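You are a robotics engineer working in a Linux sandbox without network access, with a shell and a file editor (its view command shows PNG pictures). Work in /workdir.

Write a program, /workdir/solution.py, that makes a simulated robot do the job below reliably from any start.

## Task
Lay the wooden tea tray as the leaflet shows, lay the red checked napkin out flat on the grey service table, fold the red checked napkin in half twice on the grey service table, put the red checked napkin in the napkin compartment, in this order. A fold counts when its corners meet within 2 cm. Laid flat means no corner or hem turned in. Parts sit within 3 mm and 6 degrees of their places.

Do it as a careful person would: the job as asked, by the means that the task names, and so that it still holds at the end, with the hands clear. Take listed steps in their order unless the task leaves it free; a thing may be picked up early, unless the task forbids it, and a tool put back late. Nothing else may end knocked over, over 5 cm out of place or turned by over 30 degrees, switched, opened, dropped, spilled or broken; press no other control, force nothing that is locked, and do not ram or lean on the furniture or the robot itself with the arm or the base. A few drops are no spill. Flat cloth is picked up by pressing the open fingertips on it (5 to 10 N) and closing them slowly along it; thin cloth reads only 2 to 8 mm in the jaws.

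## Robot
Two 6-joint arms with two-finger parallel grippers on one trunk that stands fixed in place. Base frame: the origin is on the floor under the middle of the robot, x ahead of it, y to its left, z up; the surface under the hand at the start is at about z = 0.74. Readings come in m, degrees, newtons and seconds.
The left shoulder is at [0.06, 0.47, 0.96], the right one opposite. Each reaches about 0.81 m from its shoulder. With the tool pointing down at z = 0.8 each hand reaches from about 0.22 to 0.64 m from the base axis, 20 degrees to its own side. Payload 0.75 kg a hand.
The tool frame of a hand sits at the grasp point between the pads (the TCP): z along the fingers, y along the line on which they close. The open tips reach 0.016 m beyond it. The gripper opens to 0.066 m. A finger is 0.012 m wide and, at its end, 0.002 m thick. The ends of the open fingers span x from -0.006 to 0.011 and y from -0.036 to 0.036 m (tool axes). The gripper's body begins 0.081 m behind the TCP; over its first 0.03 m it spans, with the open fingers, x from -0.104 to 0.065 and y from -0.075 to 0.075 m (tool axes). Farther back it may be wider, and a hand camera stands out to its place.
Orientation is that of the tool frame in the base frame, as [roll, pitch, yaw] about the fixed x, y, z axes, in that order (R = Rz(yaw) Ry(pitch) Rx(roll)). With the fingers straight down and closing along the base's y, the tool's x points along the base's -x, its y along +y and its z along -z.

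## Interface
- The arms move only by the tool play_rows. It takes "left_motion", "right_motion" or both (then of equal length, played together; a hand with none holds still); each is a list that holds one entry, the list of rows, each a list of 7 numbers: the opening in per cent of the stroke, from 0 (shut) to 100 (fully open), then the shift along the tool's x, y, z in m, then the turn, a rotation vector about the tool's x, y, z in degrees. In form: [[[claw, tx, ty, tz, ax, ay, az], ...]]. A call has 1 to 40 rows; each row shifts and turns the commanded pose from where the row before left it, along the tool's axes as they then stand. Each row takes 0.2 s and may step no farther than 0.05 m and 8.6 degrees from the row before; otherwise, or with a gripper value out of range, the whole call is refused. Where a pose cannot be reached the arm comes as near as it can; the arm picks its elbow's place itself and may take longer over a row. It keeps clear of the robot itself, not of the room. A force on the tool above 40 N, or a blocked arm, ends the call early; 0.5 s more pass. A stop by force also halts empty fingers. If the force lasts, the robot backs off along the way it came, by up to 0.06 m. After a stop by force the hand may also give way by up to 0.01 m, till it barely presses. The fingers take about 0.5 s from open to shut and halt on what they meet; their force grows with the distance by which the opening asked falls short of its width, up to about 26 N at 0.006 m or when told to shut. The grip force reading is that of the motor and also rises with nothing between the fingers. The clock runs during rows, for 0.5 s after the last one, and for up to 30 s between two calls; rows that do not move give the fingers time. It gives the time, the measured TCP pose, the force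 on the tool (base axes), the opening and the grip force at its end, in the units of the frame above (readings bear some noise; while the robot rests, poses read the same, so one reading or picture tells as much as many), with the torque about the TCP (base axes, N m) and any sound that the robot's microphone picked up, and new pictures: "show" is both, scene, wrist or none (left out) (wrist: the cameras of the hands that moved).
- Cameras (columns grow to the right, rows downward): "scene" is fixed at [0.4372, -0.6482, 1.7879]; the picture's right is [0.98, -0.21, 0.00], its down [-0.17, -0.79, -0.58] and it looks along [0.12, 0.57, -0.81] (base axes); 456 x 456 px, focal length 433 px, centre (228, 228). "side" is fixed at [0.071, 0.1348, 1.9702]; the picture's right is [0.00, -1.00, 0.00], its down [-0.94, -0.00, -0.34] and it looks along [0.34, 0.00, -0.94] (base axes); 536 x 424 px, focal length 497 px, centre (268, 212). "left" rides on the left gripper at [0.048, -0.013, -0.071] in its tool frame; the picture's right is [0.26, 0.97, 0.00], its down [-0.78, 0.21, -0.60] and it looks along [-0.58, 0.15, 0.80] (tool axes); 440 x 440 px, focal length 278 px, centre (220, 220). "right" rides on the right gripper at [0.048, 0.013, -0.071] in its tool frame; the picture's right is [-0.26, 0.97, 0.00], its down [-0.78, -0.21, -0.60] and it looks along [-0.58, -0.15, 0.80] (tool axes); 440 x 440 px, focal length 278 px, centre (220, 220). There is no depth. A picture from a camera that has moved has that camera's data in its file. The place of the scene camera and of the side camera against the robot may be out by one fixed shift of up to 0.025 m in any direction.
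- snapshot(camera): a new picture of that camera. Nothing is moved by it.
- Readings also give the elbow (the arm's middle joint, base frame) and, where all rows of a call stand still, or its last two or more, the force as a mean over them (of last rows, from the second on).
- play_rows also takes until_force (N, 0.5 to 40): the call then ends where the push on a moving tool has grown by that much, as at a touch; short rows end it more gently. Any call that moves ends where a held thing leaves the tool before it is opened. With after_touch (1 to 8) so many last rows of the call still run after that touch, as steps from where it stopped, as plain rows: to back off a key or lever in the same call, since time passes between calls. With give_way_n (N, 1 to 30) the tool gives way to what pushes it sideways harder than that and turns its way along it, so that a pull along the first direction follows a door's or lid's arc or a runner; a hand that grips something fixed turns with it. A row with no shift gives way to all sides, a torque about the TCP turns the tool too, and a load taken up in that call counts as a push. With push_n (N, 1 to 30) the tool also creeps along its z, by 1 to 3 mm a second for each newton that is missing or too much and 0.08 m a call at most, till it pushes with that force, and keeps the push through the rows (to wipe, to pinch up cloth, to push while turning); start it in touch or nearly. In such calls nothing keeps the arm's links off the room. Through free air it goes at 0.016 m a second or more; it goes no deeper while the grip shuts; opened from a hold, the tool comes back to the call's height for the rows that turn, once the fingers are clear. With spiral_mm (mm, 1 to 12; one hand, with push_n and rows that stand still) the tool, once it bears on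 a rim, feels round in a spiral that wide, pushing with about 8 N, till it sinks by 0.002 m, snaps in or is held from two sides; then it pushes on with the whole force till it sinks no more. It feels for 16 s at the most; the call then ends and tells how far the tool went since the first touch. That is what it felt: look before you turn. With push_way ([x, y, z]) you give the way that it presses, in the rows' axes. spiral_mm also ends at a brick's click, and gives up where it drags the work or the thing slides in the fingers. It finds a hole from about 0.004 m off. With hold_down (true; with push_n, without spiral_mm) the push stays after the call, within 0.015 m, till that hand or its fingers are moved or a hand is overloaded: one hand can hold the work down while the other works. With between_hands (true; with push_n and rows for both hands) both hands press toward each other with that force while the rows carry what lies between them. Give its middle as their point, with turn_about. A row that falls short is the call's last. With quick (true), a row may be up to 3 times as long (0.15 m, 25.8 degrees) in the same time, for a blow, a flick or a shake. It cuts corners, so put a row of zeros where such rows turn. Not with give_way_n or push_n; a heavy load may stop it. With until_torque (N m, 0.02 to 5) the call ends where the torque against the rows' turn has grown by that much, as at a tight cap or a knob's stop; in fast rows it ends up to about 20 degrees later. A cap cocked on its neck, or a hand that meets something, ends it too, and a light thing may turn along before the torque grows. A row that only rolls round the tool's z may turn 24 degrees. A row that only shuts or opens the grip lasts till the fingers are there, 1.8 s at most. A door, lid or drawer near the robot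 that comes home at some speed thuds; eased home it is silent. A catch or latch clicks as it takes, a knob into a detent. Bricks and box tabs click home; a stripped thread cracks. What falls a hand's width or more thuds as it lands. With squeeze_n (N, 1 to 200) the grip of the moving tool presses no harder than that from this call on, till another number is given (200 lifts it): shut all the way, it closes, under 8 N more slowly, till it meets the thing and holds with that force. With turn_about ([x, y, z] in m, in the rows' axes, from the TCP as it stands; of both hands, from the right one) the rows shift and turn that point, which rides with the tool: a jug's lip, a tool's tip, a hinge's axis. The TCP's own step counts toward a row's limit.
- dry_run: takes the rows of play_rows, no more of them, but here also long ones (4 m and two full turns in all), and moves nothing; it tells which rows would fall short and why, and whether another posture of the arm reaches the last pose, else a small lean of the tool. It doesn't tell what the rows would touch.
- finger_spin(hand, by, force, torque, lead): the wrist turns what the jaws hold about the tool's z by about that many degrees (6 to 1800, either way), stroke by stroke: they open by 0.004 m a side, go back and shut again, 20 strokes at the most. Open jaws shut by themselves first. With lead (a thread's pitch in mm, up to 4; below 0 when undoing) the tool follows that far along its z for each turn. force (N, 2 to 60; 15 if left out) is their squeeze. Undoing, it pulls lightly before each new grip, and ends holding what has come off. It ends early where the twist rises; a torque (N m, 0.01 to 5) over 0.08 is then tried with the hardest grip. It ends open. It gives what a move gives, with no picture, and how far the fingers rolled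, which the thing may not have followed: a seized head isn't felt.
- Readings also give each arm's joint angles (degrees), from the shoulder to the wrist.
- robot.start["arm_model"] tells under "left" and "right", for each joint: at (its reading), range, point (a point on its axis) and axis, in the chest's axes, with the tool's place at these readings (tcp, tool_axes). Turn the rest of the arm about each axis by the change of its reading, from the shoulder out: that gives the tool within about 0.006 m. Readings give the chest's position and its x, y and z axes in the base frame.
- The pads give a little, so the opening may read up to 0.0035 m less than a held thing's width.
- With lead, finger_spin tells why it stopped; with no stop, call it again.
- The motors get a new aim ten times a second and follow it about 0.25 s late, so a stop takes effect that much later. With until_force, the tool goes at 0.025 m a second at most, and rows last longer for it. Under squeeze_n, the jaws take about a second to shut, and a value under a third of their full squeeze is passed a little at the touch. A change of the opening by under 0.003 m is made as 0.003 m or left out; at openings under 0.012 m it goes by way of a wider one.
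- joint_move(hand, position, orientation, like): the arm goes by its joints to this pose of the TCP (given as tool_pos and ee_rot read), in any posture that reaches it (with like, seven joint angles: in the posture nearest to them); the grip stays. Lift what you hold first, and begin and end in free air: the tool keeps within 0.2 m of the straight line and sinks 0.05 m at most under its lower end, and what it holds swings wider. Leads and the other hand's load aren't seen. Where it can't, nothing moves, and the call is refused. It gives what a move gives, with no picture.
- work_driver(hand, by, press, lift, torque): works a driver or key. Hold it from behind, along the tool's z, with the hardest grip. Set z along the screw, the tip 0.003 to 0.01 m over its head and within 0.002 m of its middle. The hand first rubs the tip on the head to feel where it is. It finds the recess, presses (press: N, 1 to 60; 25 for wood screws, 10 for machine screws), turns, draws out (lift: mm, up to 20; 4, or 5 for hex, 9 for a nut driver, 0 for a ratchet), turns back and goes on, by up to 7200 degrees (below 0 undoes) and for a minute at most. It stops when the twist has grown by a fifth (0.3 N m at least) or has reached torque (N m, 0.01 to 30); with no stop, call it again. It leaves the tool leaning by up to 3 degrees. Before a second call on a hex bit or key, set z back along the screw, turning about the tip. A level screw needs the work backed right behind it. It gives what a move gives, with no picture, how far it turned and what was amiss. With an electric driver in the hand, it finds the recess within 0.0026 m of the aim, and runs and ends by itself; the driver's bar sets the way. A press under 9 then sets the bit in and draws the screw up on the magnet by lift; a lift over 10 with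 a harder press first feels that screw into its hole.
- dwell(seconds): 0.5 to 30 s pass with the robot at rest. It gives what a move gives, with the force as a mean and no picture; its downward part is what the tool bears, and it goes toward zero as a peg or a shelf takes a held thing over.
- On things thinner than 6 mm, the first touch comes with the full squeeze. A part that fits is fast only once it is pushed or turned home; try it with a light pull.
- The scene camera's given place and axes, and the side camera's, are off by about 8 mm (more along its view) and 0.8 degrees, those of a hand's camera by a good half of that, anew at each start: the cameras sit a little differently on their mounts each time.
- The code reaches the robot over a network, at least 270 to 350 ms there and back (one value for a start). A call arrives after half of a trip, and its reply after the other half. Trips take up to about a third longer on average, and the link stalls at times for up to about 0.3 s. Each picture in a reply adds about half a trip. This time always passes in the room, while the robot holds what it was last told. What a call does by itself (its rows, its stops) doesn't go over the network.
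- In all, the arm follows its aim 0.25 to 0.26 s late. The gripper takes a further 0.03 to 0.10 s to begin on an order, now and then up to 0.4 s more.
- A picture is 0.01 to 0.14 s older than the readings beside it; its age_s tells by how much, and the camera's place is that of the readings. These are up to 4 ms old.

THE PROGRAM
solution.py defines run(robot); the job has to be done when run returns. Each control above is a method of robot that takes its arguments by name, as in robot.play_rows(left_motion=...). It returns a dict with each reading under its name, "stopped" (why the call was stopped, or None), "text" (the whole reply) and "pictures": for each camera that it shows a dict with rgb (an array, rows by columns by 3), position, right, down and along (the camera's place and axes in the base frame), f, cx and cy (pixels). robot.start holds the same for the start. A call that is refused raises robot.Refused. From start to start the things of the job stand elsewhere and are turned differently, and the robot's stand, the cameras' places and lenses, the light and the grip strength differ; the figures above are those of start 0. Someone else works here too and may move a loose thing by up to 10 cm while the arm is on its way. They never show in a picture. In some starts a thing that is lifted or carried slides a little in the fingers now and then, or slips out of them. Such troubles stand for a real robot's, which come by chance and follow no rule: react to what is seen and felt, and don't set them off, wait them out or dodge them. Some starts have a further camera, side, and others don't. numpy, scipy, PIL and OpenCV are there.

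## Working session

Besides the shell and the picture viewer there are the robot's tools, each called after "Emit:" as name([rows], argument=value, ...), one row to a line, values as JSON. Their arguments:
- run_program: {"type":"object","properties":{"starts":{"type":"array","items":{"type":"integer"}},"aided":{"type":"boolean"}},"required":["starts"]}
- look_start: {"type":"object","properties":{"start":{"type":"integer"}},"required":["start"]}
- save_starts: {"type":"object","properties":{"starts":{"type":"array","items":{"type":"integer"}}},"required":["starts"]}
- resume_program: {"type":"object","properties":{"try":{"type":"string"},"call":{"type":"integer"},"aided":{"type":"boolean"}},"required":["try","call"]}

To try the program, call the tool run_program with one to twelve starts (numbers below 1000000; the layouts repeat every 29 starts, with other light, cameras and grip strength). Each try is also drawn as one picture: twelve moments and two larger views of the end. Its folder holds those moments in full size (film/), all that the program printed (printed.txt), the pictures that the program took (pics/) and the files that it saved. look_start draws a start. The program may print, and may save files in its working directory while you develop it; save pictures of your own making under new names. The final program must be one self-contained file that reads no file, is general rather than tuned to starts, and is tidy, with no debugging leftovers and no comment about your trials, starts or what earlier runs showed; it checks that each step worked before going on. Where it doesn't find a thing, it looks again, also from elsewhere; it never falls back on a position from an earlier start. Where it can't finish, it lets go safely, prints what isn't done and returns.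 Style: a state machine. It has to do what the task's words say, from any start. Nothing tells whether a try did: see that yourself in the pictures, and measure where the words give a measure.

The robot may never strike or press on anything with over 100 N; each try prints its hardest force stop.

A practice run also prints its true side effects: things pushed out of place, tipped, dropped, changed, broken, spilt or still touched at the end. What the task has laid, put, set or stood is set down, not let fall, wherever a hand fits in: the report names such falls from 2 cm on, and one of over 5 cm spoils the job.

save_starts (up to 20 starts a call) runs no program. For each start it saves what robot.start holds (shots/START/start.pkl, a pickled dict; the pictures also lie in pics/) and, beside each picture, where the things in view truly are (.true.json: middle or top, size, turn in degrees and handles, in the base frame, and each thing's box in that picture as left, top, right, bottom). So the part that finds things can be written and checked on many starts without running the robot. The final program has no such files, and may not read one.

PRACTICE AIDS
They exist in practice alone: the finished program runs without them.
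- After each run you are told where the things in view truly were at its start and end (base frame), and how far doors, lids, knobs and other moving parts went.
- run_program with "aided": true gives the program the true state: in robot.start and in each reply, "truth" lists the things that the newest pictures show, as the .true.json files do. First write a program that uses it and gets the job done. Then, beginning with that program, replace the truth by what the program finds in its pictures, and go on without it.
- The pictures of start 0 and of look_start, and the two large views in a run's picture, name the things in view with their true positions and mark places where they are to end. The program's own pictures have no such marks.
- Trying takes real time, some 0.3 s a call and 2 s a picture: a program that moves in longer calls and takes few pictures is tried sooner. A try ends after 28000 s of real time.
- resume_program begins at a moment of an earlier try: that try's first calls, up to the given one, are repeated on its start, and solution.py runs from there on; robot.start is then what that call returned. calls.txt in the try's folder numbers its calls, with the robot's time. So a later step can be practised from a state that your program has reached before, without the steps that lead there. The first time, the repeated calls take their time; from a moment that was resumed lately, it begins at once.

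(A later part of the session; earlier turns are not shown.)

```bash
cd /workdir/dev; ls; ls src; wc -l src/*; cat src/k_cloth.py
```

```text
__pycache__
ba.pkl
ba2.py
ba_data.py
build.py
calls.py
common.py
e1.py
e2.py
e3.py
ed.py
err2.py
err_model.py
f2search.py
fingers_ba.py
fric.py
g.npy
harness.py
hover.py
jit.pkl
jit.py
kin0.py
lib.py
mk.py
mock.py
mock2.py
o.sh
old
oldlib.py
p.sh
partdata.py
phases.py
probe_base.py
resid.py
show.py
shw.py
slack.py
slides.py
src
t_abs.py
t_bias.py
t_cloth.py
t_f2.py
t_far.py
t_flat.py
t_hang.py
t_held.py
t_heldpot.py
t_lev.py
t_mesh.py
t_near.py
t_np.py
t_p2.py
t_part2.py
t_reg.py
t_shut.py
t_spot.py
t_st.py
t_stripe.py
t_yaw.py
tab.py
tang.py
trace.py
tray_ba.py
xf.py
xg.py
xn.py
xo.py
xp.py
xq.py
xr.py
xs.py
xt.py
xu.py
xv.py
xw.py
xx.py
zoom.py
a_base.py
b_edges.py
c_fingers.py
d_arms.py
e_tray.py
f_napkin.py
g_folding.py
h_parts.py
i_handling.py
j_tea.py
k_cloth.py
l_folder.py
y_job.py
  100 src/a_base.py
  145 src/b_edges.py
   46 src/c_fingers.py
  201 src/d_arms.py
  113 src/e_tray.py
  122 src/f_napkin.py
   16 src/g_folding.py
  137 src/h_parts.py
  134 src/i_handling.py
  254 src/j_tea.py
  170 src/k_cloth.py
  266 src/l_folder.py
  140 src/y_job.py
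 1844 total


# ---------------------------------------------------------------- pressing and pinching cloth

THINNEST_HOLD = 0.0007


def platform_gap(pose):
    centres, radii = hand_balls(pose, 0.0)
    beyond = np.maximum(centres[:, [0, 2]] - [PLATFORM_FRONT, PLATFORM_TOP], 0)
    return np.min(np.linalg.norm(beyond, axis=1) - radii)


def at_ease(hand, *poses):
    """Whether the arm takes these poses well inside its reach, and clear of the robot's platform."""
    return all(within_reach(hand, pose) and np.all(joints_of(hand, pose)[[2, 4]] > (33, 22))
               and platform_gap(pose) > 0.01 for pose in poses)


def gap_between(poses):
    """How near the two hands and forearms come to each other."""
    balls = []
    for hand in HANDS:
        waist, elevation = joints_of(hand, poses[hand])[:2]
        elbow = SHOULDERS[hand] + UPPER_ARM * (spin(waist) @ turn([0, -elevation, 0]))[:, 0]
        centres, radii = hand_balls(poses[hand], 0.024)
        balls.append((np.r_[centres, np.linspace(centres[len(HAND_BALLS) - 1], elbow, 8)], np.r_[radii, 8 * [0.035]]))
    (left, left_radii), (right, right_radii) = balls
    return np.min(np.linalg.norm(left[:, None] - right, axis=2) - left_radii[:, None] - right_radii)


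def reaching(hand, point, axes):
    """The finger ends at a point, with the hand tipped from these axes no more than the arm's reach demands."""
    hinge = np.cross(unit(level(point - SHOULDERS[hand])), UP)
    poses = [Pose(point - tipped @ TIP, tipped)
             for tipped in (turn(hinge * angle) @ axes for angle in sorted(range(-60, 61, 2), key=abs))]
    return next((pose for pose in poses if within_reach(hand, pose)), poses[0])


@dataclass
class Span:
    """Both hands on one line over the table, the left one ahead along its bearing, the jaws closing across it."""
    centre: np.ndarray
    bearing: float
    length: float
    leans: tuple
    cameras_inward: tuple = (False, False)

    def outward(self, hand):
        return heading(self.bearing) * (1 if hand == "left" else -1)

    def end(self, hand, height=0.0):
        return at_height(self.centre + self.length / 2 * self.outward(hand), TABLE_Z + height)

    def through(self, left, right):
        return replace(self, centre=(left + right) / 2, bearing=bearing(left - right), length=norm(level(left - right)))

    def upright(self, hand, height=0.0):
        """A hand's pose at its end of the line, with both fingertips equally high."""
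        index, outward = HANDS.index(hand), self.outward(hand)
        lean = self.leans[index]
        return standing_on(self.end(hand, height), facing(bearing(outward), -lean) if self.cameras_inward[index]
                           else facing(bearing(-outward), lean))

    def pose(self, hand, height, roll=0.0):
        """The same, rolled about the line as nearly by the given angle as the arm allows."""
        def allowed(pose):
            joints = joints_of(hand, pose)
            return within_reach(hand, pose) and platform_gap(pose) > 0.014 and joints[4] > 24 and abs(joints[5]) < 150

        upright = self.upright(hand, height)
        rolled = [upright.turned(turn(angle * heading(self.bearing)), self.end(hand, height))
                  for angle in sorted(range(-60, 61), key=lambda angle: abs(angle - roll))]
        return next(chain(filter(allowed, rolled), (pose for pose in rolled if within_reach(hand, pose))), upright)

    def poses(self, height):
        return {hand: self.pose(hand, height) for hand in HANDS}

    def leaning(self):
        """The same span with the least leans that keep the hands in reach and apart."""
        for leans in sorted(product(range(-20, 21, 2), range(8, 45, 2)), key=lambda pair: np.hypot(pair[0] - 4, pair[1])):
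            tried = replace(self, leans=leans)
            poses = {hand: tried.upright(hand) for hand in HANDS}
            if all(at_ease(hand, pose, pose.raised(0.055)) for hand, pose in poses.items()) and gap_between(poses) > 0.014:
                return tried
        raise Trouble("the hands can't both get at the napkin")


def toe_of(arm):
    return arm.pose(toe(arm.pose.R))


def fingertip_heights(arm):
    return toe_of(arm)[2] + arm.pose.R[2, 1] * arm.opening * np.array([-0.5, 0.5])


def finger_slope(arm):
    return np.degrees(arm.pose.R[2, 1])


def press_down(rig, goals, push):
    """Sets the fingertips on the cloth; gives the options that keep them pressed on it."""
    rig.settle({hand: goal.raised(0.014) for hand, goal in goals.items()}, within=0.0015, tries=2)
    paths = {}
    for hand, goal in goals.items():
        outward = unit(level(goal.p - SHOULDERS[hand]))
        braced = goal.turned(turn(0.8 * np.cross(UP, outward)), goal(TIP))
        paths[hand] = [goal.raised(0.006), braced.shifted(-0.003 * outward - 0.004 * UP)]
    rig.follow(paths, step=0.005, rest=1)
    pressed = {"push_n": push, "push_way": unit(sum(-goal.R[2] for goal in goals.values())).tolist()}
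    rig.play({hand: 3 * [still(rig[hand].claw)] for hand in goals}, **pressed)
    return pressed


def land(rig, goals, push, across, miss, allowed):
    """Presses the hands down, and again a little aside, till each misses its line by no more than is allowed."""
    aims = dict(goals)
    for tries_left in (3, 2, 1, 0):
        pressed = press_down(rig, aims, push)
        misses = {hand: miss(hand) for hand in goals}
        print('   land',*['%.1f'%(1000*m) for m in misses.values()])  # DEV
        if not tries_left or all(abs(misses[hand]) < allowed[hand] for hand in goals):
            break
        aims = {hand: aims[hand].shifted(-0.7 * np.clip(misses[hand], -0.005, 0.005) * across) for hand in goals}
        rig.follow({hand: [rig[hand].pose.raised(0.014)] for hand in goals}, step=0.01)
    balance(rig, goals, pressed)
    return pressed


def rock(rig, angles, pressed):
    rows = {}
    for hand, angle in angles.items():
        axes, rest = rig[hand].pose.R, still(rig[hand].claw)
        roll = axes.T @ unit(np.cross(axes[:, 1], UP)) * angle
        rows[hand] = [[rest[0], *(toe(axes) - turn(roll) @ toe(axes)), *roll], rest, rest]
    rig.play(rows, **pressed)


def balance(rig, hands, pressed):
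    """Rocks the pressed hands onto one fingertip and then the other, and levels them so that both bear."""
    heights = {hand: [] for hand in hands}
    for finger, slope in enumerate((1.8, -1.8)):
        rock(rig, {hand: slope - finger_slope(rig[hand]) for hand in hands}, pressed)
        for hand in hands:
            heights[hand].append(fingertip_heights(rig[hand])[finger])
    level_at = {hand: np.clip(np.degrees(np.diff(heights[hand])[0] / rig[hand].opening), -1.3, 1.3) for hand in hands}
    for attempt in range(3):
        errors = {hand: level_at[hand] - finger_slope(rig[hand]) for hand in hands}
        if max(map(abs, errors.values())) < 0.15:
            break
        rock(rig, {hand: (error + 0.15 * np.sign(error) * (attempt == 0 or error < 0)) * (abs(error) >= 0.15)
                   for hand, error in errors.items()}, pressed)


def gather(rig, hands, pressed, pinned=np.zeros(3)):
    """Shuts the pressed fingers slowly; the finger on the `pinned` side, if one is given, stays where it is."""
    rows = {}
    for hand in hands:
        widths, toward = np.r_[np.linspace(rig[hand].claw, 0.0125, 8), 0.004, 0.004], rig[hand].pose.R.T @ pinned
        rows[hand] = [[100 * after / FULL_OPENING * (after > 0.01), *toward * (before - after) / 2, 0, 0, 0]
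                      for before, after in zip(widths, widths[1:])]
        rig[hand].direction[1] = -1
    rig.play(rows, **pressed)


def spread(rig, hands, pressed):
    """Undoes a pinch: the fingers open on the cloth, drawing it flat again, and are lifted off."""
    rig.grip(hands, 0.014, 1, **pressed)
    rig.grip(hands, 0.06, 7, **pressed)
    rig.follow({hand: [rig[hand].pose.raised(height) for height in (0.02, 0.12)] for hand in hands}, step=0.015)
```

```bash
cd /workdir/dev; cat src/l_folder.py
```

```text
# ---------------------------------------------------------------- the napkin

AHEAD, LEFTWARD = np.eye(3)[:2]
FIRST_LAY = ((0.26, 0.165), (0.21, 0.145), (0.16, 0.128), (0.1, 0.09), (0.04, 0.037), (0.0, 0.012))
SECOND_LAY = ((0.232, 0.156), (0.19, 0.146), (0.15, 0.132), (0.11, 0.105), (0.07, 0.07), (0.035, 0.038), (0.0, 0.012))
TILT, FAR_AIM, SHOVEL, CROSSING, REDO = 0.02, -0.0005, 30, 0.06, 0  # DEV


class Folder:
    """Lays the napkin out, folds it and stows it.

    Each fold is made by pinching the napkin at both ends of its middle line, lifting it till both halves hang
    side by side, and drawing it down onto the table. The middle line runs along one edge of a pale stripe.
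    """

    def __init__(self, rig, room):
        self.rig, self.room = rig, room
        self.spot = at_height(room.tray.p + [-0.02, 0, 0], TABLE_Z)
        self.spot[1] = max(room.tray.p[1] + TRAY_HALF[1] + 0.19, 0.05)
        self.near = self.spot

    def through(self, *stations, **options):
        """Takes the hands through stations, each a pose by hand."""
        stopped = self.rig.follow({hand: [station[hand] for station in stations] for hand in stations[0]}, **options)
        print('  ! gap',round(1000*min(map(gap_between,stations)))) if len(stations[0])>1 and min(map(gap_between,stations))<.011 else 0  # DEV
        if stopped:
            raise Trouble(f"the hands were stopped: {stopped}")

    def survey(self):
        """Looks at the napkin with both hands' cameras, from more places till all of its rim has been seen."""
        views, cloth = [], None
        for aside in ((0, 0), (0.07, 0), (-0.05, 0.04), (0.05, -0.06), (0, 0.15)):
            over = np.clip(self.near + [*aside, 0], [0.33, -0.05, 0], [0.5, 0.25, 1])
            if min(self.rig[hand].pose.p[2] for hand in HANDS) < TRAVEL_HEIGHT - 0.01:
                self.through({hand: self.rig[hand].pose.raised(max(TRAVEL_HEIGHT - self.rig[hand].pose.p[2], 0))
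                              for hand in HANDS})
            self.through(Span(over, 90, 0.36, (0, 0)).poses(0.25), opening=FULL_OPENING, step=0.04, rest=1, show=True)
            views += self.rig.views.values()
            with suppress(Trouble):
                cloth = Cloth(views, self.near)
                self.near = cloth.centre
                if cloth.hidden.mean() < 0.01:
                    break
        if cloth is None:
            raise Trouble("the napkin is not in sight")
        DEV.seen(self,cloth,len(views))  # DEV
        return cloth

    def inspect(self, hand, point, z=TABLE_Z):
        """Looks at the folded napkin with one hand's camera, the other hand out of the way."""
        self.rig.park(OTHER[hand])
        views, cloth = [], None
        for roll in (0, 60, -60):
            self.rig.travel(hand, best_viewpoint(self.rig[hand], self.room, at_height(point, z), 0.25, roll),
                            opening=FULL_OPENING, rest=1, show=True)
            views.append(self.rig.views[hand])
            with suppress(Trouble):
                cloth = Cloth(views, point, 0.2, z + 0.004)
                point = cloth.centre
                if cloth.hidden.mean() < 0.01:
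                    break
        if cloth is None:
            raise Trouble("the napkin is not in sight")
        self.near = cloth.centre
        DEV.seen(self,cloth,len(views))  # DEV
        return cloth

    def square_up(self, cloth):
        """Draws the open napkin to its spot with a finger on either side, each near the end that leads."""
        start, goal, paths = cloth.pose, Pose(self.spot), {}
        turning = bearing(start.R[:, 0])
        frames = [Pose(start.p + share * (goal.p - start.p), spin(turning * (1 - share))) for share in (0, 0.33, 0.67, 1)]
        for hand, side in zip(HANDS, (1, -1)):
            middle = side * 0.135 * LEFTWARD
            lead = np.clip((goal(middle) - start(middle)) @ start.R[:, 0] * 6, -0.13, 0.13)
            places = sorted(product(np.arange(-0.13, 0.131, 0.02), (0.135, 0.11, 0.085)),
                            key=lambda place: abs(place[0] - lead) - 2 * place[1])
            for (along, aside), lean in product(places, (0, 10, 20, 30)):
                points = [frame([along, side * (aside + 0.002 * (k > 0)), 0]) for k, frame in enumerate(frames)]
                path = [standing_on(point, hand_axes(hand, point, lean)) for point in points]
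                if (at_ease(hand, path[0].raised(0.04), *path)
                        and not any(self.room.rise(*hand_balls(pose, 0.016)) for pose in path)):
                    paths[hand] = path
                    print('   drag',hand,round(along*1000),round(aside*1000),lean,'lead',round(lead*1000))  # DEV
                    break
            else:
                raise Trouble(f"the {hand} hand can't get at the napkin")
        self.through(*[{hand: paths[hand][0].raised(height) for hand in HANDS} for height in (0.14, 0.05)],
                     opening=0.016, step=0.04)
        pressed = press_down(self.rig, {hand: paths[hand][0] for hand in HANDS}, 3)
        sunk = {hand: self.rig[hand].pose.p[2] - paths[hand][0].p[2] - 0.004 for hand in HANDS}
        self.through(*[{hand: paths[hand][k].raised(sunk[hand]) for hand in HANDS} for k in (1, 2, 3)],
                     step=0.008, rest=1, **pressed)
        self.through(*[{hand: paths[hand][-1].raised(height) for hand in HANDS} for height in (0.02, 0.14)], step=0.02)
        self.near = self.spot

    def look_at_ends(self, span, opening, bands, side):
        """Hovers over both ends of a span. Gives for each the point where the middle line meets the edge,
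        and the breadth of the lower layer that lies bare there; the line runs on one `side` of its stripe."""
        rig = self.rig
        self.through(span.poses(0.12), span.poses(0.055), opening=opening, rest=1, show=True)
        found, views = {}, dict(rig.views)
        for hand in HANDS:
            end, outward, pictures = span.end(hand), span.outward(hand), [views[hand]]
            for aside in (0.025, -0.025, None):
                try:
                    reach, strip = Cloth(pictures, end, 0.1).edge(end, outward, 0.018)
                    break
                except Trouble:
                    if aside is None:
                        raise
                    rig.go(hand, span.pose(hand, 0.08).shifted(aside * outward), rest=1, show=True)
                    pictures.append(rig.views[hand])
            if abs(reach) > 0.03:
                raise Trouble("the napkin is not where it was")
            edge = end + reach * outward
            offset = max((stripe_beside(view, edge, -outward, bands[hand](strip)) for view in pictures),
                         key=lambda stripe: stripe[1])[0]
            found[hand] = edge + offset * np.cross(UP, -outward) + STRIPE_WIDTH / 2 * side, strip
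            print('   end',hand,'reach %.1f strip %.1f offset %.1f'%(reach*1000,strip*1000,offset*1000),len(pictures))  # DEV
        return found

    def pinch(self, span, pressed, firm):
        """Shuts the pressed hands and lifts them a little; gives the span that they hold."""
        rig = self.rig
        before={h:toe_of(rig[h]) for h in HANDS}  # DEV
        gather(rig, HANDS, pressed)
        print('   shut w',*[round(rig[h].opening*1e4) for h in HANDS],'drift',*['%.1f'%(1000*(toe_of(rig[h])-before[h])@heading(span.bearing+90)) for h in HANDS]); DEV.shut(self,span)  # DEV
        if min(rig[hand].opening for hand in HANDS) < firm:
            spread(rig, HANDS, pressed)
            raise Trouble("a pinch has too little of the napkin")
        if DEV.redo(span): spread(rig, HANDS, pressed); raise Trouble('redo')  # DEV
        span = span.through(*(toe_of(rig[hand]) for hand in HANDS))
        self.through(span.poses(0.03), opening=0.0, step=0.01)
        self.check_hold(HANDS)
        return span

    def check_hold(self, hands):
        if min(self.rig[hand].opening for hand in hands) < THINNEST_HOLD:
            raise Trouble("the napkin has slipped out of the fingers")

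    def release(self, poses, way):
        self.rig.grip(poses, 0.022, 1)
        self.through(*[{hand: pose.shifted(ahead * way + up * UP) for hand, pose in poses.items()}
                       for ahead, up in ((0.012, 0.006), (0.03, 0.025), (0.02, 0.13))], step=0.015)

    def fold_once(self, cloth):
        """Lays the near half on the far half, with the crease on the far side."""
        rig, pose, opening = self.rig, cloth.pose, 0.045
        span, near = Span(pose.p, bearing(pose.R[:, 1]), NAPKIN_SIDE - 0.03, (0, 8)), -pose.R[:, 0]
        self.through(span.poses(0.2), opening=opening, step=0.045)
        ends = self.look_at_ends(span, opening, {"left": lambda _: (0.01, 0.018), "right": lambda _: (0.004, 0.016)}, near)
        span = span.through(*(ends[hand][0] - 0.012 * span.outward(hand) for hand in HANDS))
        pressed = land(rig, {hand: span.upright(hand) for hand in HANDS}, 6, near,
                       lambda hand: (toe_of(rig[hand]) - span.end(hand)) @ near, {"left": 0.0025, "right": 0.0025})
        span = self.pinch(span, pressed, 0.0015)
        end = replace(span, centre=np.array([max(self.spot[0] - 0.008, 0.44), 0.06, 0]), bearing=90, leans=(2, 20))
        stations = [replace(end, centre=end.centre - back * AHEAD).poses(height) for back, height in FIRST_LAY]
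        self.through(replace(span, leans=(4, 18)).poses(0.17), step=0.025)
        self.through({hand: pose.raised(0.012) for hand, pose in stations[0].items()}, stations[0], step=0.025, rest=1)
        self.through(*stations[1:], step=0.02, rest=1)
        self.release(stations[-1], AHEAD)
        self.near = at_height(end.centre - 0.075 * AHEAD, TABLE_Z)

    def pinch_across(self, cloth):
        """Pinches the once folded napkin at the middle of its crease and of its open side."""
        rig, pose, opening = self.rig, cloth.pose, 0.05
        far, left = pose.R[:, 0], pose.R[:, 1]
        span = Span(pose.p - 0.003 * far, bearing(far), 0.15, (0, 20), (True, False)).leaning()
        self.through({"left": span.pose("left", 0.16).shifted(np.array([0.02, 0.08, 0])),
                      "right": span.pose("right", 0.16).shifted(-0.06 * LEFTWARD)}, opening=opening, step=0.04)
        ends = self.look_at_ends(span, opening, {"left": lambda _: (0.012, 0.026),
                                                 "right": lambda strip: (strip + 0.011, strip + 0.02)}, left)
        (crease, _), (edge, strip) = ends.values()
        span = span.through(crease - 0.017 * far, edge + (np.clip(strip, 0.01, 0.018) - 0.0015) * far - 0.001 * left).leaning()

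        def miss(hand):
            if hand == "right":
                return (toe_of(rig[hand]) - span.end(hand)) @ left
            offset = stripe_beside(rig.look(hand), toe_of(rig[hand]), -far, (0.022, 0.034))[0]
            return offset - STRIPE_WIDTH / 2 - FAR_AIM

        pressed = land(rig, {hand: span.upright(hand) for hand in HANDS}, 6, left, miss, {"left": 0.0012, "right": 0.003})
        print('   balanced %.1f %.1f'%(1000*miss('left'),1000*miss('right')),'along',*['%.1f'%(1000*(toe_of(rig[h])-span.end(h))@far) for h in HANDS],span.leans)  # DEV
        return self.pinch(span, pressed, 0.0013)

    def fold_again(self, cloth):
        """Folds the halves together and lays them down with the spine towards the robot, the crease to the left."""
        span = self.pinch_across(cloth)
        end = replace(span, centre=np.array([np.clip(self.spot[0] - 0.048, 0.32, 0.335), 0.07, 0]), bearing=90,
                      length=span.length + 0.002)
        swing = level(end.centre + 0.225 * AHEAD - span.centre)
        self.through(*[replace(span, centre=span.centre + share * swing, length=span.length + 0.002 * share,
                               bearing=span.bearing + share * (90 - span.bearing)).poses(0.18)
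                       for share in (0, 0.25, 0.5, 0.75)], step=0.025)
        stations = [{hand: replace(end, centre=end.centre + back * AHEAD)
                     .pose(hand, height + side * TILT / 2 * min(back / 0.11, 1), roll * min(0.5 + k / 8, 1))
                     for hand, side, roll in zip(HANDS, (1, -1), (ROLL_SIGN*5, ROLL_SIGN*25))} for k, (back, height) in enumerate(SECOND_LAY)]
        self.through({hand: pose.raised(0.016) for hand, pose in stations[0].items()}, stations[0], step=0.025, rest=2)
        self.through(*stations[1:], step=0.045, rest=1)
        print('   held w',*[round(self.rig[h].opening*1e4) for h in HANDS])  # DEV
        self.release(stations[-1], -AHEAD)
        self.through({hand: stations[-1][hand].shifted(np.array([0.03, side * 0.12, 0.2]))
                      for hand, side in zip(HANDS, (1, -1))}, step=0.045)
        self.near = at_height(end.centre + 0.075 * AHEAD, TABLE_Z)

    def wheel(self, cloth, turning):
        """Turns the folded napkin on the table under two pressed fingers, and brings it in line with its compartment."""
        rig, start = self.rig, cloth.centre + 0.003 * UP
        end = at_height(self.room.tray(COMPARTMENT + [-0.006, 0.33, 0]), start[2])
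        for forward in (-90, 180, 0, 90):
            path = [reaching("left", start + share * (end - start), facing(forward + share * turning, 0))
                    for share in np.linspace(0, 1, 7)]
            if np.ptp([joints_of("left", pose)[5] for pose in path]) < 150 and at_ease("left", *path):
                break
        rig.park("right")
        rig.travel("left", path[0].raised(0.04), opening=0.062, rest=1)
        pressed = press_down(rig, {"left": path[0]}, 4)
        balance(rig, ["left"], pressed)
        sunk = rig["left"].pose.p[2] - path[0].p[2] - 0.004
        self.through(*[{"left": pose.raised(sunk)} for pose in path[1:]], step=0.012, rest=1, **pressed)
        rig.go("left", path[-1].raised(0.02), path[-1].raised(0.15), step=0.02)
        self.near = end

    def take_spine(self, cloth):
        """The left hand holds the napkin down while a finger of the right one pushes its spine up into the jaws."""
        rig, arm, opening = self.rig, self.rig["right"], 0.034
        inward = heading(cloth.yaw + 90)
        reaches = [cloth.edge(cloth.centre + along * heading(cloth.yaw), -inward, 0.012)[0] for along in (-0.045, 0, 0.045)]
        spine, forward = cloth.centre - reaches[1] * inward, cloth.yaw + np.degrees((reaches[0] - reaches[2]) / 0.09)
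        inward, axes = heading(forward + 90), turn(SHOVEL * heading(forward)) @ facing(forward, 0)
        finger = TIP - [0, opening / 2, 0]
        start = Pose(spine - 0.012 * inward - axes @ finger, axes)
        holds = [standing_on(spine + 0.125 * inward + 0.004 * UP, facing(-90, lean)) for lean in (0, 8, -8, 16)]
        hold = next((pose for pose in holds if at_ease("left", pose)), holds[-1])
        print('   shovel',at_ease('right',start),'gap',round(1000*gap_between({'left':hold,'right':start.shifted(.03*inward)})),'fw %.0f'%forward)  # DEV
        rig.travel("right", start.raised(0.06).shifted(-0.02 * inward), opening=opening)
        rig.travel("left", hold.raised(0.04), opening=0.05, rest=1)
        rig.grip(["left"], 0.05, 1, hold_down=True, **press_down(rig, {"left": hold}, 5))
        rig.settle({"right": start.raised(0.012)}, within=0.002, tries=2)
        rig.go("right", start.raised(-0.003), step=0.005, rest=1)
        pressed = {"push_n": 2, "push_way": (-axes[2]).tolist()}
        rig.grip(["right"], opening, 2, **pressed)
        stroke = arm.pose.R.T @ inward * ((spine - arm.pose(finger)) @ inward + 0.017)
        rig.play({"right": 6 * [[still(opening)[0], *stroke / 6, 0, 0, 0]] + [still(opening)]}, **pressed)
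        print('   in',np.round(1000*(arm.pose(finger)-spine),1))  # DEV
        gather(rig, ["right"], pressed, -axes[:, 1])
        rig.go("left", hold.raised(0.02), hold.raised(0.15).shifted(0.05 * inward), step=0.02)
        point = at_height(arm.pose(TIP) - 0.008 * inward, TABLE_Z + 0.02)
        self.through({"right": reaching("right", point, facing(forward, 0))}, opening=0.0, step=0.008, rest=1)
        print('   spine w',round(arm.opening*1e4))  # DEV
        self.check_hold(["right"])

    def draw_in(self):
        """Draws the napkin by its spine over the tray's rim and lays it in the compartment."""
        tray = self.room.tray
        axes, inward = facing(bearing(tray.R[:, 0]), 0), tray.R[:, 1]
        stations = [{"right": reaching("right", tray(COMPARTMENT + [-0.006, across, height - TRAY_FLOOR]), axes)}
                    for across, height in ((0.18, CROSSING), (0.08, CROSSING), (0.0, 0.036), (-0.076, 0.018))]
        self.through(*stations, step=0.025, rest=1)
        self.check_hold(["right"])
        self.rig.grip(["right"], 0.022, 2)
        self.through(*[{"right": stations[-1]["right"].shifted(up * UP - 0.018 * inward)} for up in (0.022, 0.12)], step=0.012)
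        self.near = tray(COMPARTMENT)
```

```bash
cd /workdir/dev; cat src/a_base.py src/d_arms.py
```

```text
"""Lays the tea tray, folds the napkin twice and puts it in its compartment.

Lengths are in metres and angles in degrees, in the robot's base frame unless said otherwise.
"""
from collections import Counter
from contextlib import suppress
from dataclasses import dataclass, field, replace
from itertools import chain, product

import cv2
import numpy as np
from scipy import ndimage
from scipy.optimize import least_squares
from scipy.spatial.transform import Rotation

HANDS = ("left", "right")
OTHER = dict(zip(HANDS, reversed(HANDS)))
UP = np.array([0.0, 0.0, 1.0])
TABLE_Z = 0.74


class Trouble(Exception):
    """A step did not work out; the state machine decides what follows."""


# ---------------------------------------------------------------- geometry

def turn(vector):
    return Rotation.from_rotvec(vector, degrees=True).as_matrix()


def turn_vector(matrix):
    return Rotation.from_matrix(matrix).as_rotvec(degrees=True)


def spin(angle):
    return turn(angle * UP)


def norm(vector):
    return float(np.linalg.norm(vector))


def unit(vector):
    return vector / np.maximum(np.linalg.norm(vector, axis=-1, keepdims=True), 1e-12)


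def wrap(angle, period=360.0):
    return (angle + period / 2) % period - period / 2


def bearing(vector):
    return float(np.degrees(np.arctan2(vector[1], vector[0])))


def heading(angle):
    a = np.radians(angle)
    return np.stack([np.cos(a), np.sin(a), 0 * a], -1)


def at_height(point, z):
    return np.array([point[0], point[1], z])


def level(vector):
    return at_height(vector, 0.0)


def tilt_between(a, b):
    """The shortest turn that takes direction a to direction b, as a rotation vector."""
    axis = np.cross(a, b)
    return unit(axis) * np.degrees(np.arctan2(norm(axis), a @ b))


@dataclass
class Pose:
    p: np.ndarray
    R: np.ndarray = field(default_factory=lambda: np.eye(3))

    def __matmul__(self, other):
        return Pose(self.p + self.R @ other.p, self.R @ other.R)

    def __call__(self, points):
        return self.p + np.asarray(points) @ self.R.T

    def inverse(self):
        return Pose(-self.R.T @ self.p, self.R.T)

    def shifted(self, by):
        return Pose(self.p + by, self.R)

    def raised(self, by):
        return self.shifted(by * UP)

    def turned(self, R, about):
        return Pose(about + R @ (self.p - about), R @ self.R)


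def upright(pose):
    return Pose(pose.p, spin(bearing(pose.R[:, 0])))


# ---------------------------------------------------------------- the arms

UPPER_ARM, FOREARM, HAND_LENGTH = 0.3059, 0.3, 0.2
SHOULDERS = {"left": np.array([0.06, 0.47, 0.96]), "right": np.array([0.06, -0.47, 0.96])}
DOWN = np.diag([-1.0, 1.0, -1.0])
TRAVEL_HEIGHT = TABLE_Z + 0.135
PARKED = {"left": Pose(np.array([0.32, 0.42, 0.96]), DOWN), "right": Pose(np.array([0.30, -0.40, 0.96]), DOWN)}
ROW_LIMITS = (0.0495, 8.5)
TOOL_IN_WRIST = np.array([[0.0, 0.0, 1.0], [0.0, 1.0, 0.0], [-1.0, 0.0, 0.0]])


def joints_of(hand, pose):
    """Waist, upper arm elevation, elbow bend, forearm roll, wrist pitch and wrist roll for a tool pose."""
    wrist = pose.p - HAND_LENGTH * pose.R[:, 2] - SHOULDERS[hand]
    span = min(norm(wrist), UPPER_ARM + FOREARM - 1e-4)
    elevation = np.degrees(np.arcsin(unit(wrist)[2])
                           + np.arccos((UPPER_ARM ** 2 + span ** 2 - FOREARM ** 2) / (2 * UPPER_ARM * span)))
    bend = np.degrees(np.arccos((span ** 2 - UPPER_ARM ** 2 - FOREARM ** 2) / (2 * UPPER_ARM * FOREARM)))
    forearm = spin(bearing(wrist)) @ turn([0, bend - elevation, 0])
    wrist_angles = Rotation.from_matrix(forearm.T @ pose.R @ TOOL_IN_WRIST.T).as_euler("XYX", degrees=True)
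    return np.r_[bearing(wrist), elevation, bend, wrist_angles]


def pose_of(hand, joints):
    waist, elevation, bend = joints[:3]
    upper = spin(waist) @ turn([0, -elevation, 0])
    forearm = upper @ turn([0, bend, 0])
    R = forearm @ Rotation.from_euler("XYX", joints[3:], degrees=True).as_matrix() @ TOOL_IN_WRIST
    return Pose(SHOULDERS[hand] + UPPER_ARM * upper[:, 0] + FOREARM * forearm[:, 0] + HAND_LENGTH * R[:, 2], R)


def within_reach(hand, pose):
    """Whether the arm takes this pose with some room left in every joint."""
    waist, elevation, bend, roll, pitch, wrist_roll = joints_of(hand, pose)
    return (abs(waist) < 110 and 12 < elevation < 125 and 27 < bend < 150
            and abs(roll) < 100 and 18 < pitch < 119 and abs(wrist_roll) < 165)


def joint_lag(joints, direction):
    """How far the command has to lead the joints against sag and friction, by the way each last moved."""
    lever = np.cos(np.radians(joints[1]))
    friction = np.array([0.1, 0.39 + 0.55 * lever, 0.34, 0.15, 0.17, 0.1])
    return np.array([0, lever, 0, 0, 0, 0]) + friction * direction


def hand_axes(hand, point, lean=0.0, roll=0.0):
    """Fingers down, leaning away from the shoulder towards a point, rolled about their own axis."""
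    return spin(bearing(point - SHOULDERS[hand])) @ turn([0, -lean, 0]) @ spin(roll) @ DOWN


def between(hand, start, end, share):
    """A pose on the straight way between two; wide turns go the way round that the wrist allows."""
    point, change = start.p + share * (end.p - start.p), turn_vector(end.R @ start.R.T)
    first, last = joints_of(hand, start), joints_of(hand, end)
    if norm(change) > 60 or abs(last[5] - first[5]) > 120:
        return Pose(point, pose_of(hand, first + share * (last - first)).R)
    return Pose(point, turn(share * change) @ start.R)


def fine_enough(poses, step, angle):
    return all(norm(b.p - a.p) <= step and norm(turn_vector(b.R @ a.R.T)) <= angle for a, b in zip(poses, poses[1:]))


def still(opening):
    """A row that only sets the jaws."""
    return [100 * opening / FULL_OPENING] + 6 * [0]


class Arm:
    """One arm: its latest readings, its calibration and the state of its joints' friction."""

    def __init__(self, hand, start):
        self.hand = hand
        self.offsets, self.shift = np.zeros(6), np.zeros(3)
        self.direction = np.zeros(6)
        self.claw = FULL_OPENING
        self.read(start)
        given = self.reading.inverse() @ View(start["pictures"][hand]).camera
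        self.given_mount = self.mount = Pose(given.p, turn(turn_vector(given.R)))

    def read(self, reply):
        angles = Rotation.from_euler("xyz", reply[self.hand + "_ee_rot"], degrees=True)
        self.reading = Pose(np.array(reply[self.hand + "_tool_pos"], float), angles.as_matrix())
        self.opening = reply[self.hand + "_grip_width"]
        self.squeeze = reply[self.hand + "_finger_force"]
        self.force = np.array(reply[self.hand + "_wrist_force"], float)

    def pose_at(self, joints):
        return pose_of(self.hand, joints + self.offsets).shifted(self.shift)

    @property
    def pose(self):
        return self.pose_at(joints_of(self.hand, self.reading))

    def view(self, picture):
        view = View(picture, self.pose @ self.mount)
        hide_fingers(view, self.pose, self.opening)
        return view

    def rows(self, poses, opening):
        """The rows that take the tool through these true poses, and the joints' direction after each."""
        joints, direction = joints_of(self.hand, self.reading), self.direction
        command = pose_of(self.hand, joints + joint_lag(joints, direction))
        rows, directions = [], []
        for pose in poses:
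            wanted = joints_of(self.hand, pose.shifted(-self.shift)) - self.offsets
            direction, joints = np.clip(direction + (wanted - joints) / 0.06, -1, 1), wanted
            following = pose_of(self.hand, joints + joint_lag(joints, direction))
            step, command = command.inverse() @ following, following
            rows.append([100 * opening / FULL_OPENING, *step.p, *turn_vector(step.R)])
            directions.append(direction)
        return np.round(rows, 6), directions


class Rig:
    """The two arms and the calls that move them. Poses are true poses of the tool, by hand."""

    def __init__(self, robot):
        self.robot = robot
        self.arms = {hand: Arm(hand, robot.start) for hand in HANDS}
        self.views = {}

    def __getitem__(self, hand):
        return self.arms[hand]

    def play(self, rows, show=False, **options):
        """Plays rows by hand; gives the reason if the call was stopped."""
        motions = {hand + "_motion": [np.asarray(rows[hand], float).tolist()] for hand in rows}
        reply = self.robot.play_rows(**motions, show="wrist" if show else "none", **options)
        for arm in self.arms.values():
            arm.read(reply)
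        for hand in rows:
            self[hand].claw = rows[hand][-1][0] / 100 * FULL_OPENING
        self.views = {hand: self[hand].view(picture) for hand, picture in reply["pictures"].items()}
        return reply["stopped"]

    def plan_rows(self, paths, opening, step, rest, pace):
        poses = {hand: [self[hand].pose] for hand in paths}
        for leg in zip(*paths.values()):
            count = 1
            while True:
                legs = {hand: [between(hand, poses[hand][-1], end, share) for share in np.linspace(0, 1, count + 1)]
                        for hand, end in zip(paths, leg)}
                if count > 120 or all(fine_enough(part, pace * step, pace * 7) for part in legs.values()):
                    break
                count += 1 + count // 4
            for hand in paths:
                poses[hand] += legs[hand][1:]
        return {hand: self[hand].rows(route[1:] + rest * route[-1:], self[hand].claw if opening is None else opening)
                for hand, route in poses.items()}

    def follow(self, paths, opening=None, step=0.03, rest=0, show=False, **options):
        """Takes the hands through their lists of poses in step with each other."""
        for pace in (1.0, 0.75, 0.5):
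            plans = self.plan_rows(paths, opening, step, rest, pace)
            steps = np.concatenate([rows for rows, _ in plans.values()])[:, 1:].reshape(-1, 2, 3)
            if np.all(np.linalg.norm(steps, axis=2) < ROW_LIMITS):
                break
        total = len(steps) // len(paths)
        for part in np.array_split(np.arange(total), -(-total // 40)):
            stopped = self.play({hand: plans[hand][0][part] for hand in paths}, show and part[-1] == total - 1, **options)
            for hand in paths:
                self[hand].direction = plans[hand][1][part[-1]]
            if stopped:
                return stopped
        return None

    def go(self, hand, *poses, **options):
        return self.follow({hand: poses}, **options)

    def travel(self, hand, pose, **options):
        """Goes to a pose by a way that is high enough to pass over all that stands on the table."""
        ends = (self[hand].pose, pose)
        if norm(level(pose.p - ends[0].p)) > 0.02 or norm(turn_vector(pose.R @ ends[0].R.T)) > 10:
            ends = [end.raised(max(TRAVEL_HEIGHT - end.p[2], 0.0)) for end in ends]
        stops = [stop for stop, same in zip(ends, (self[hand].pose, pose)) if stop.p[2] > same.p[2] + 0.002]
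        stopped = self.go(hand, *stops, pose, step=0.04, **options)
        if stopped:
            raise Trouble(f"the {hand} hand was stopped on its way: {stopped}")

    def park(self, hand):
        if norm(self[hand].pose.p - PARKED[hand].p) > 0.03:
            self.travel(hand, PARKED[hand], opening=FULL_OPENING)

    def settle(self, goals, within=0.001, tries=5, **options):
        """Repeats a move until the readings agree with the goals."""
        for _ in range(tries):
            away = {hand: [goal] for hand, goal in goals.items() if norm(self[hand].pose.p - goal.p) > within
                    or norm(turn_vector(self[hand].pose.R @ goal.R.T)) > 500 * within}
            if not away or self.follow(away, rest=1, **options):
                return

    def grip(self, hands, opening, rows=3, **options):
        """Opens or shuts the fingers evenly over so many rows, with the hands at rest."""
        ramps = {hand: np.linspace(self[hand].claw, opening, rows + 1)[1:] for hand in hands}
        return self.play({hand: [still(width) for width in ramp] for hand, ramp in ramps.items()}, **options)

    def look(self, hand):
        return self[hand].view(self.robot.snapshot(camera=hand)["pictures"][hand])
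```

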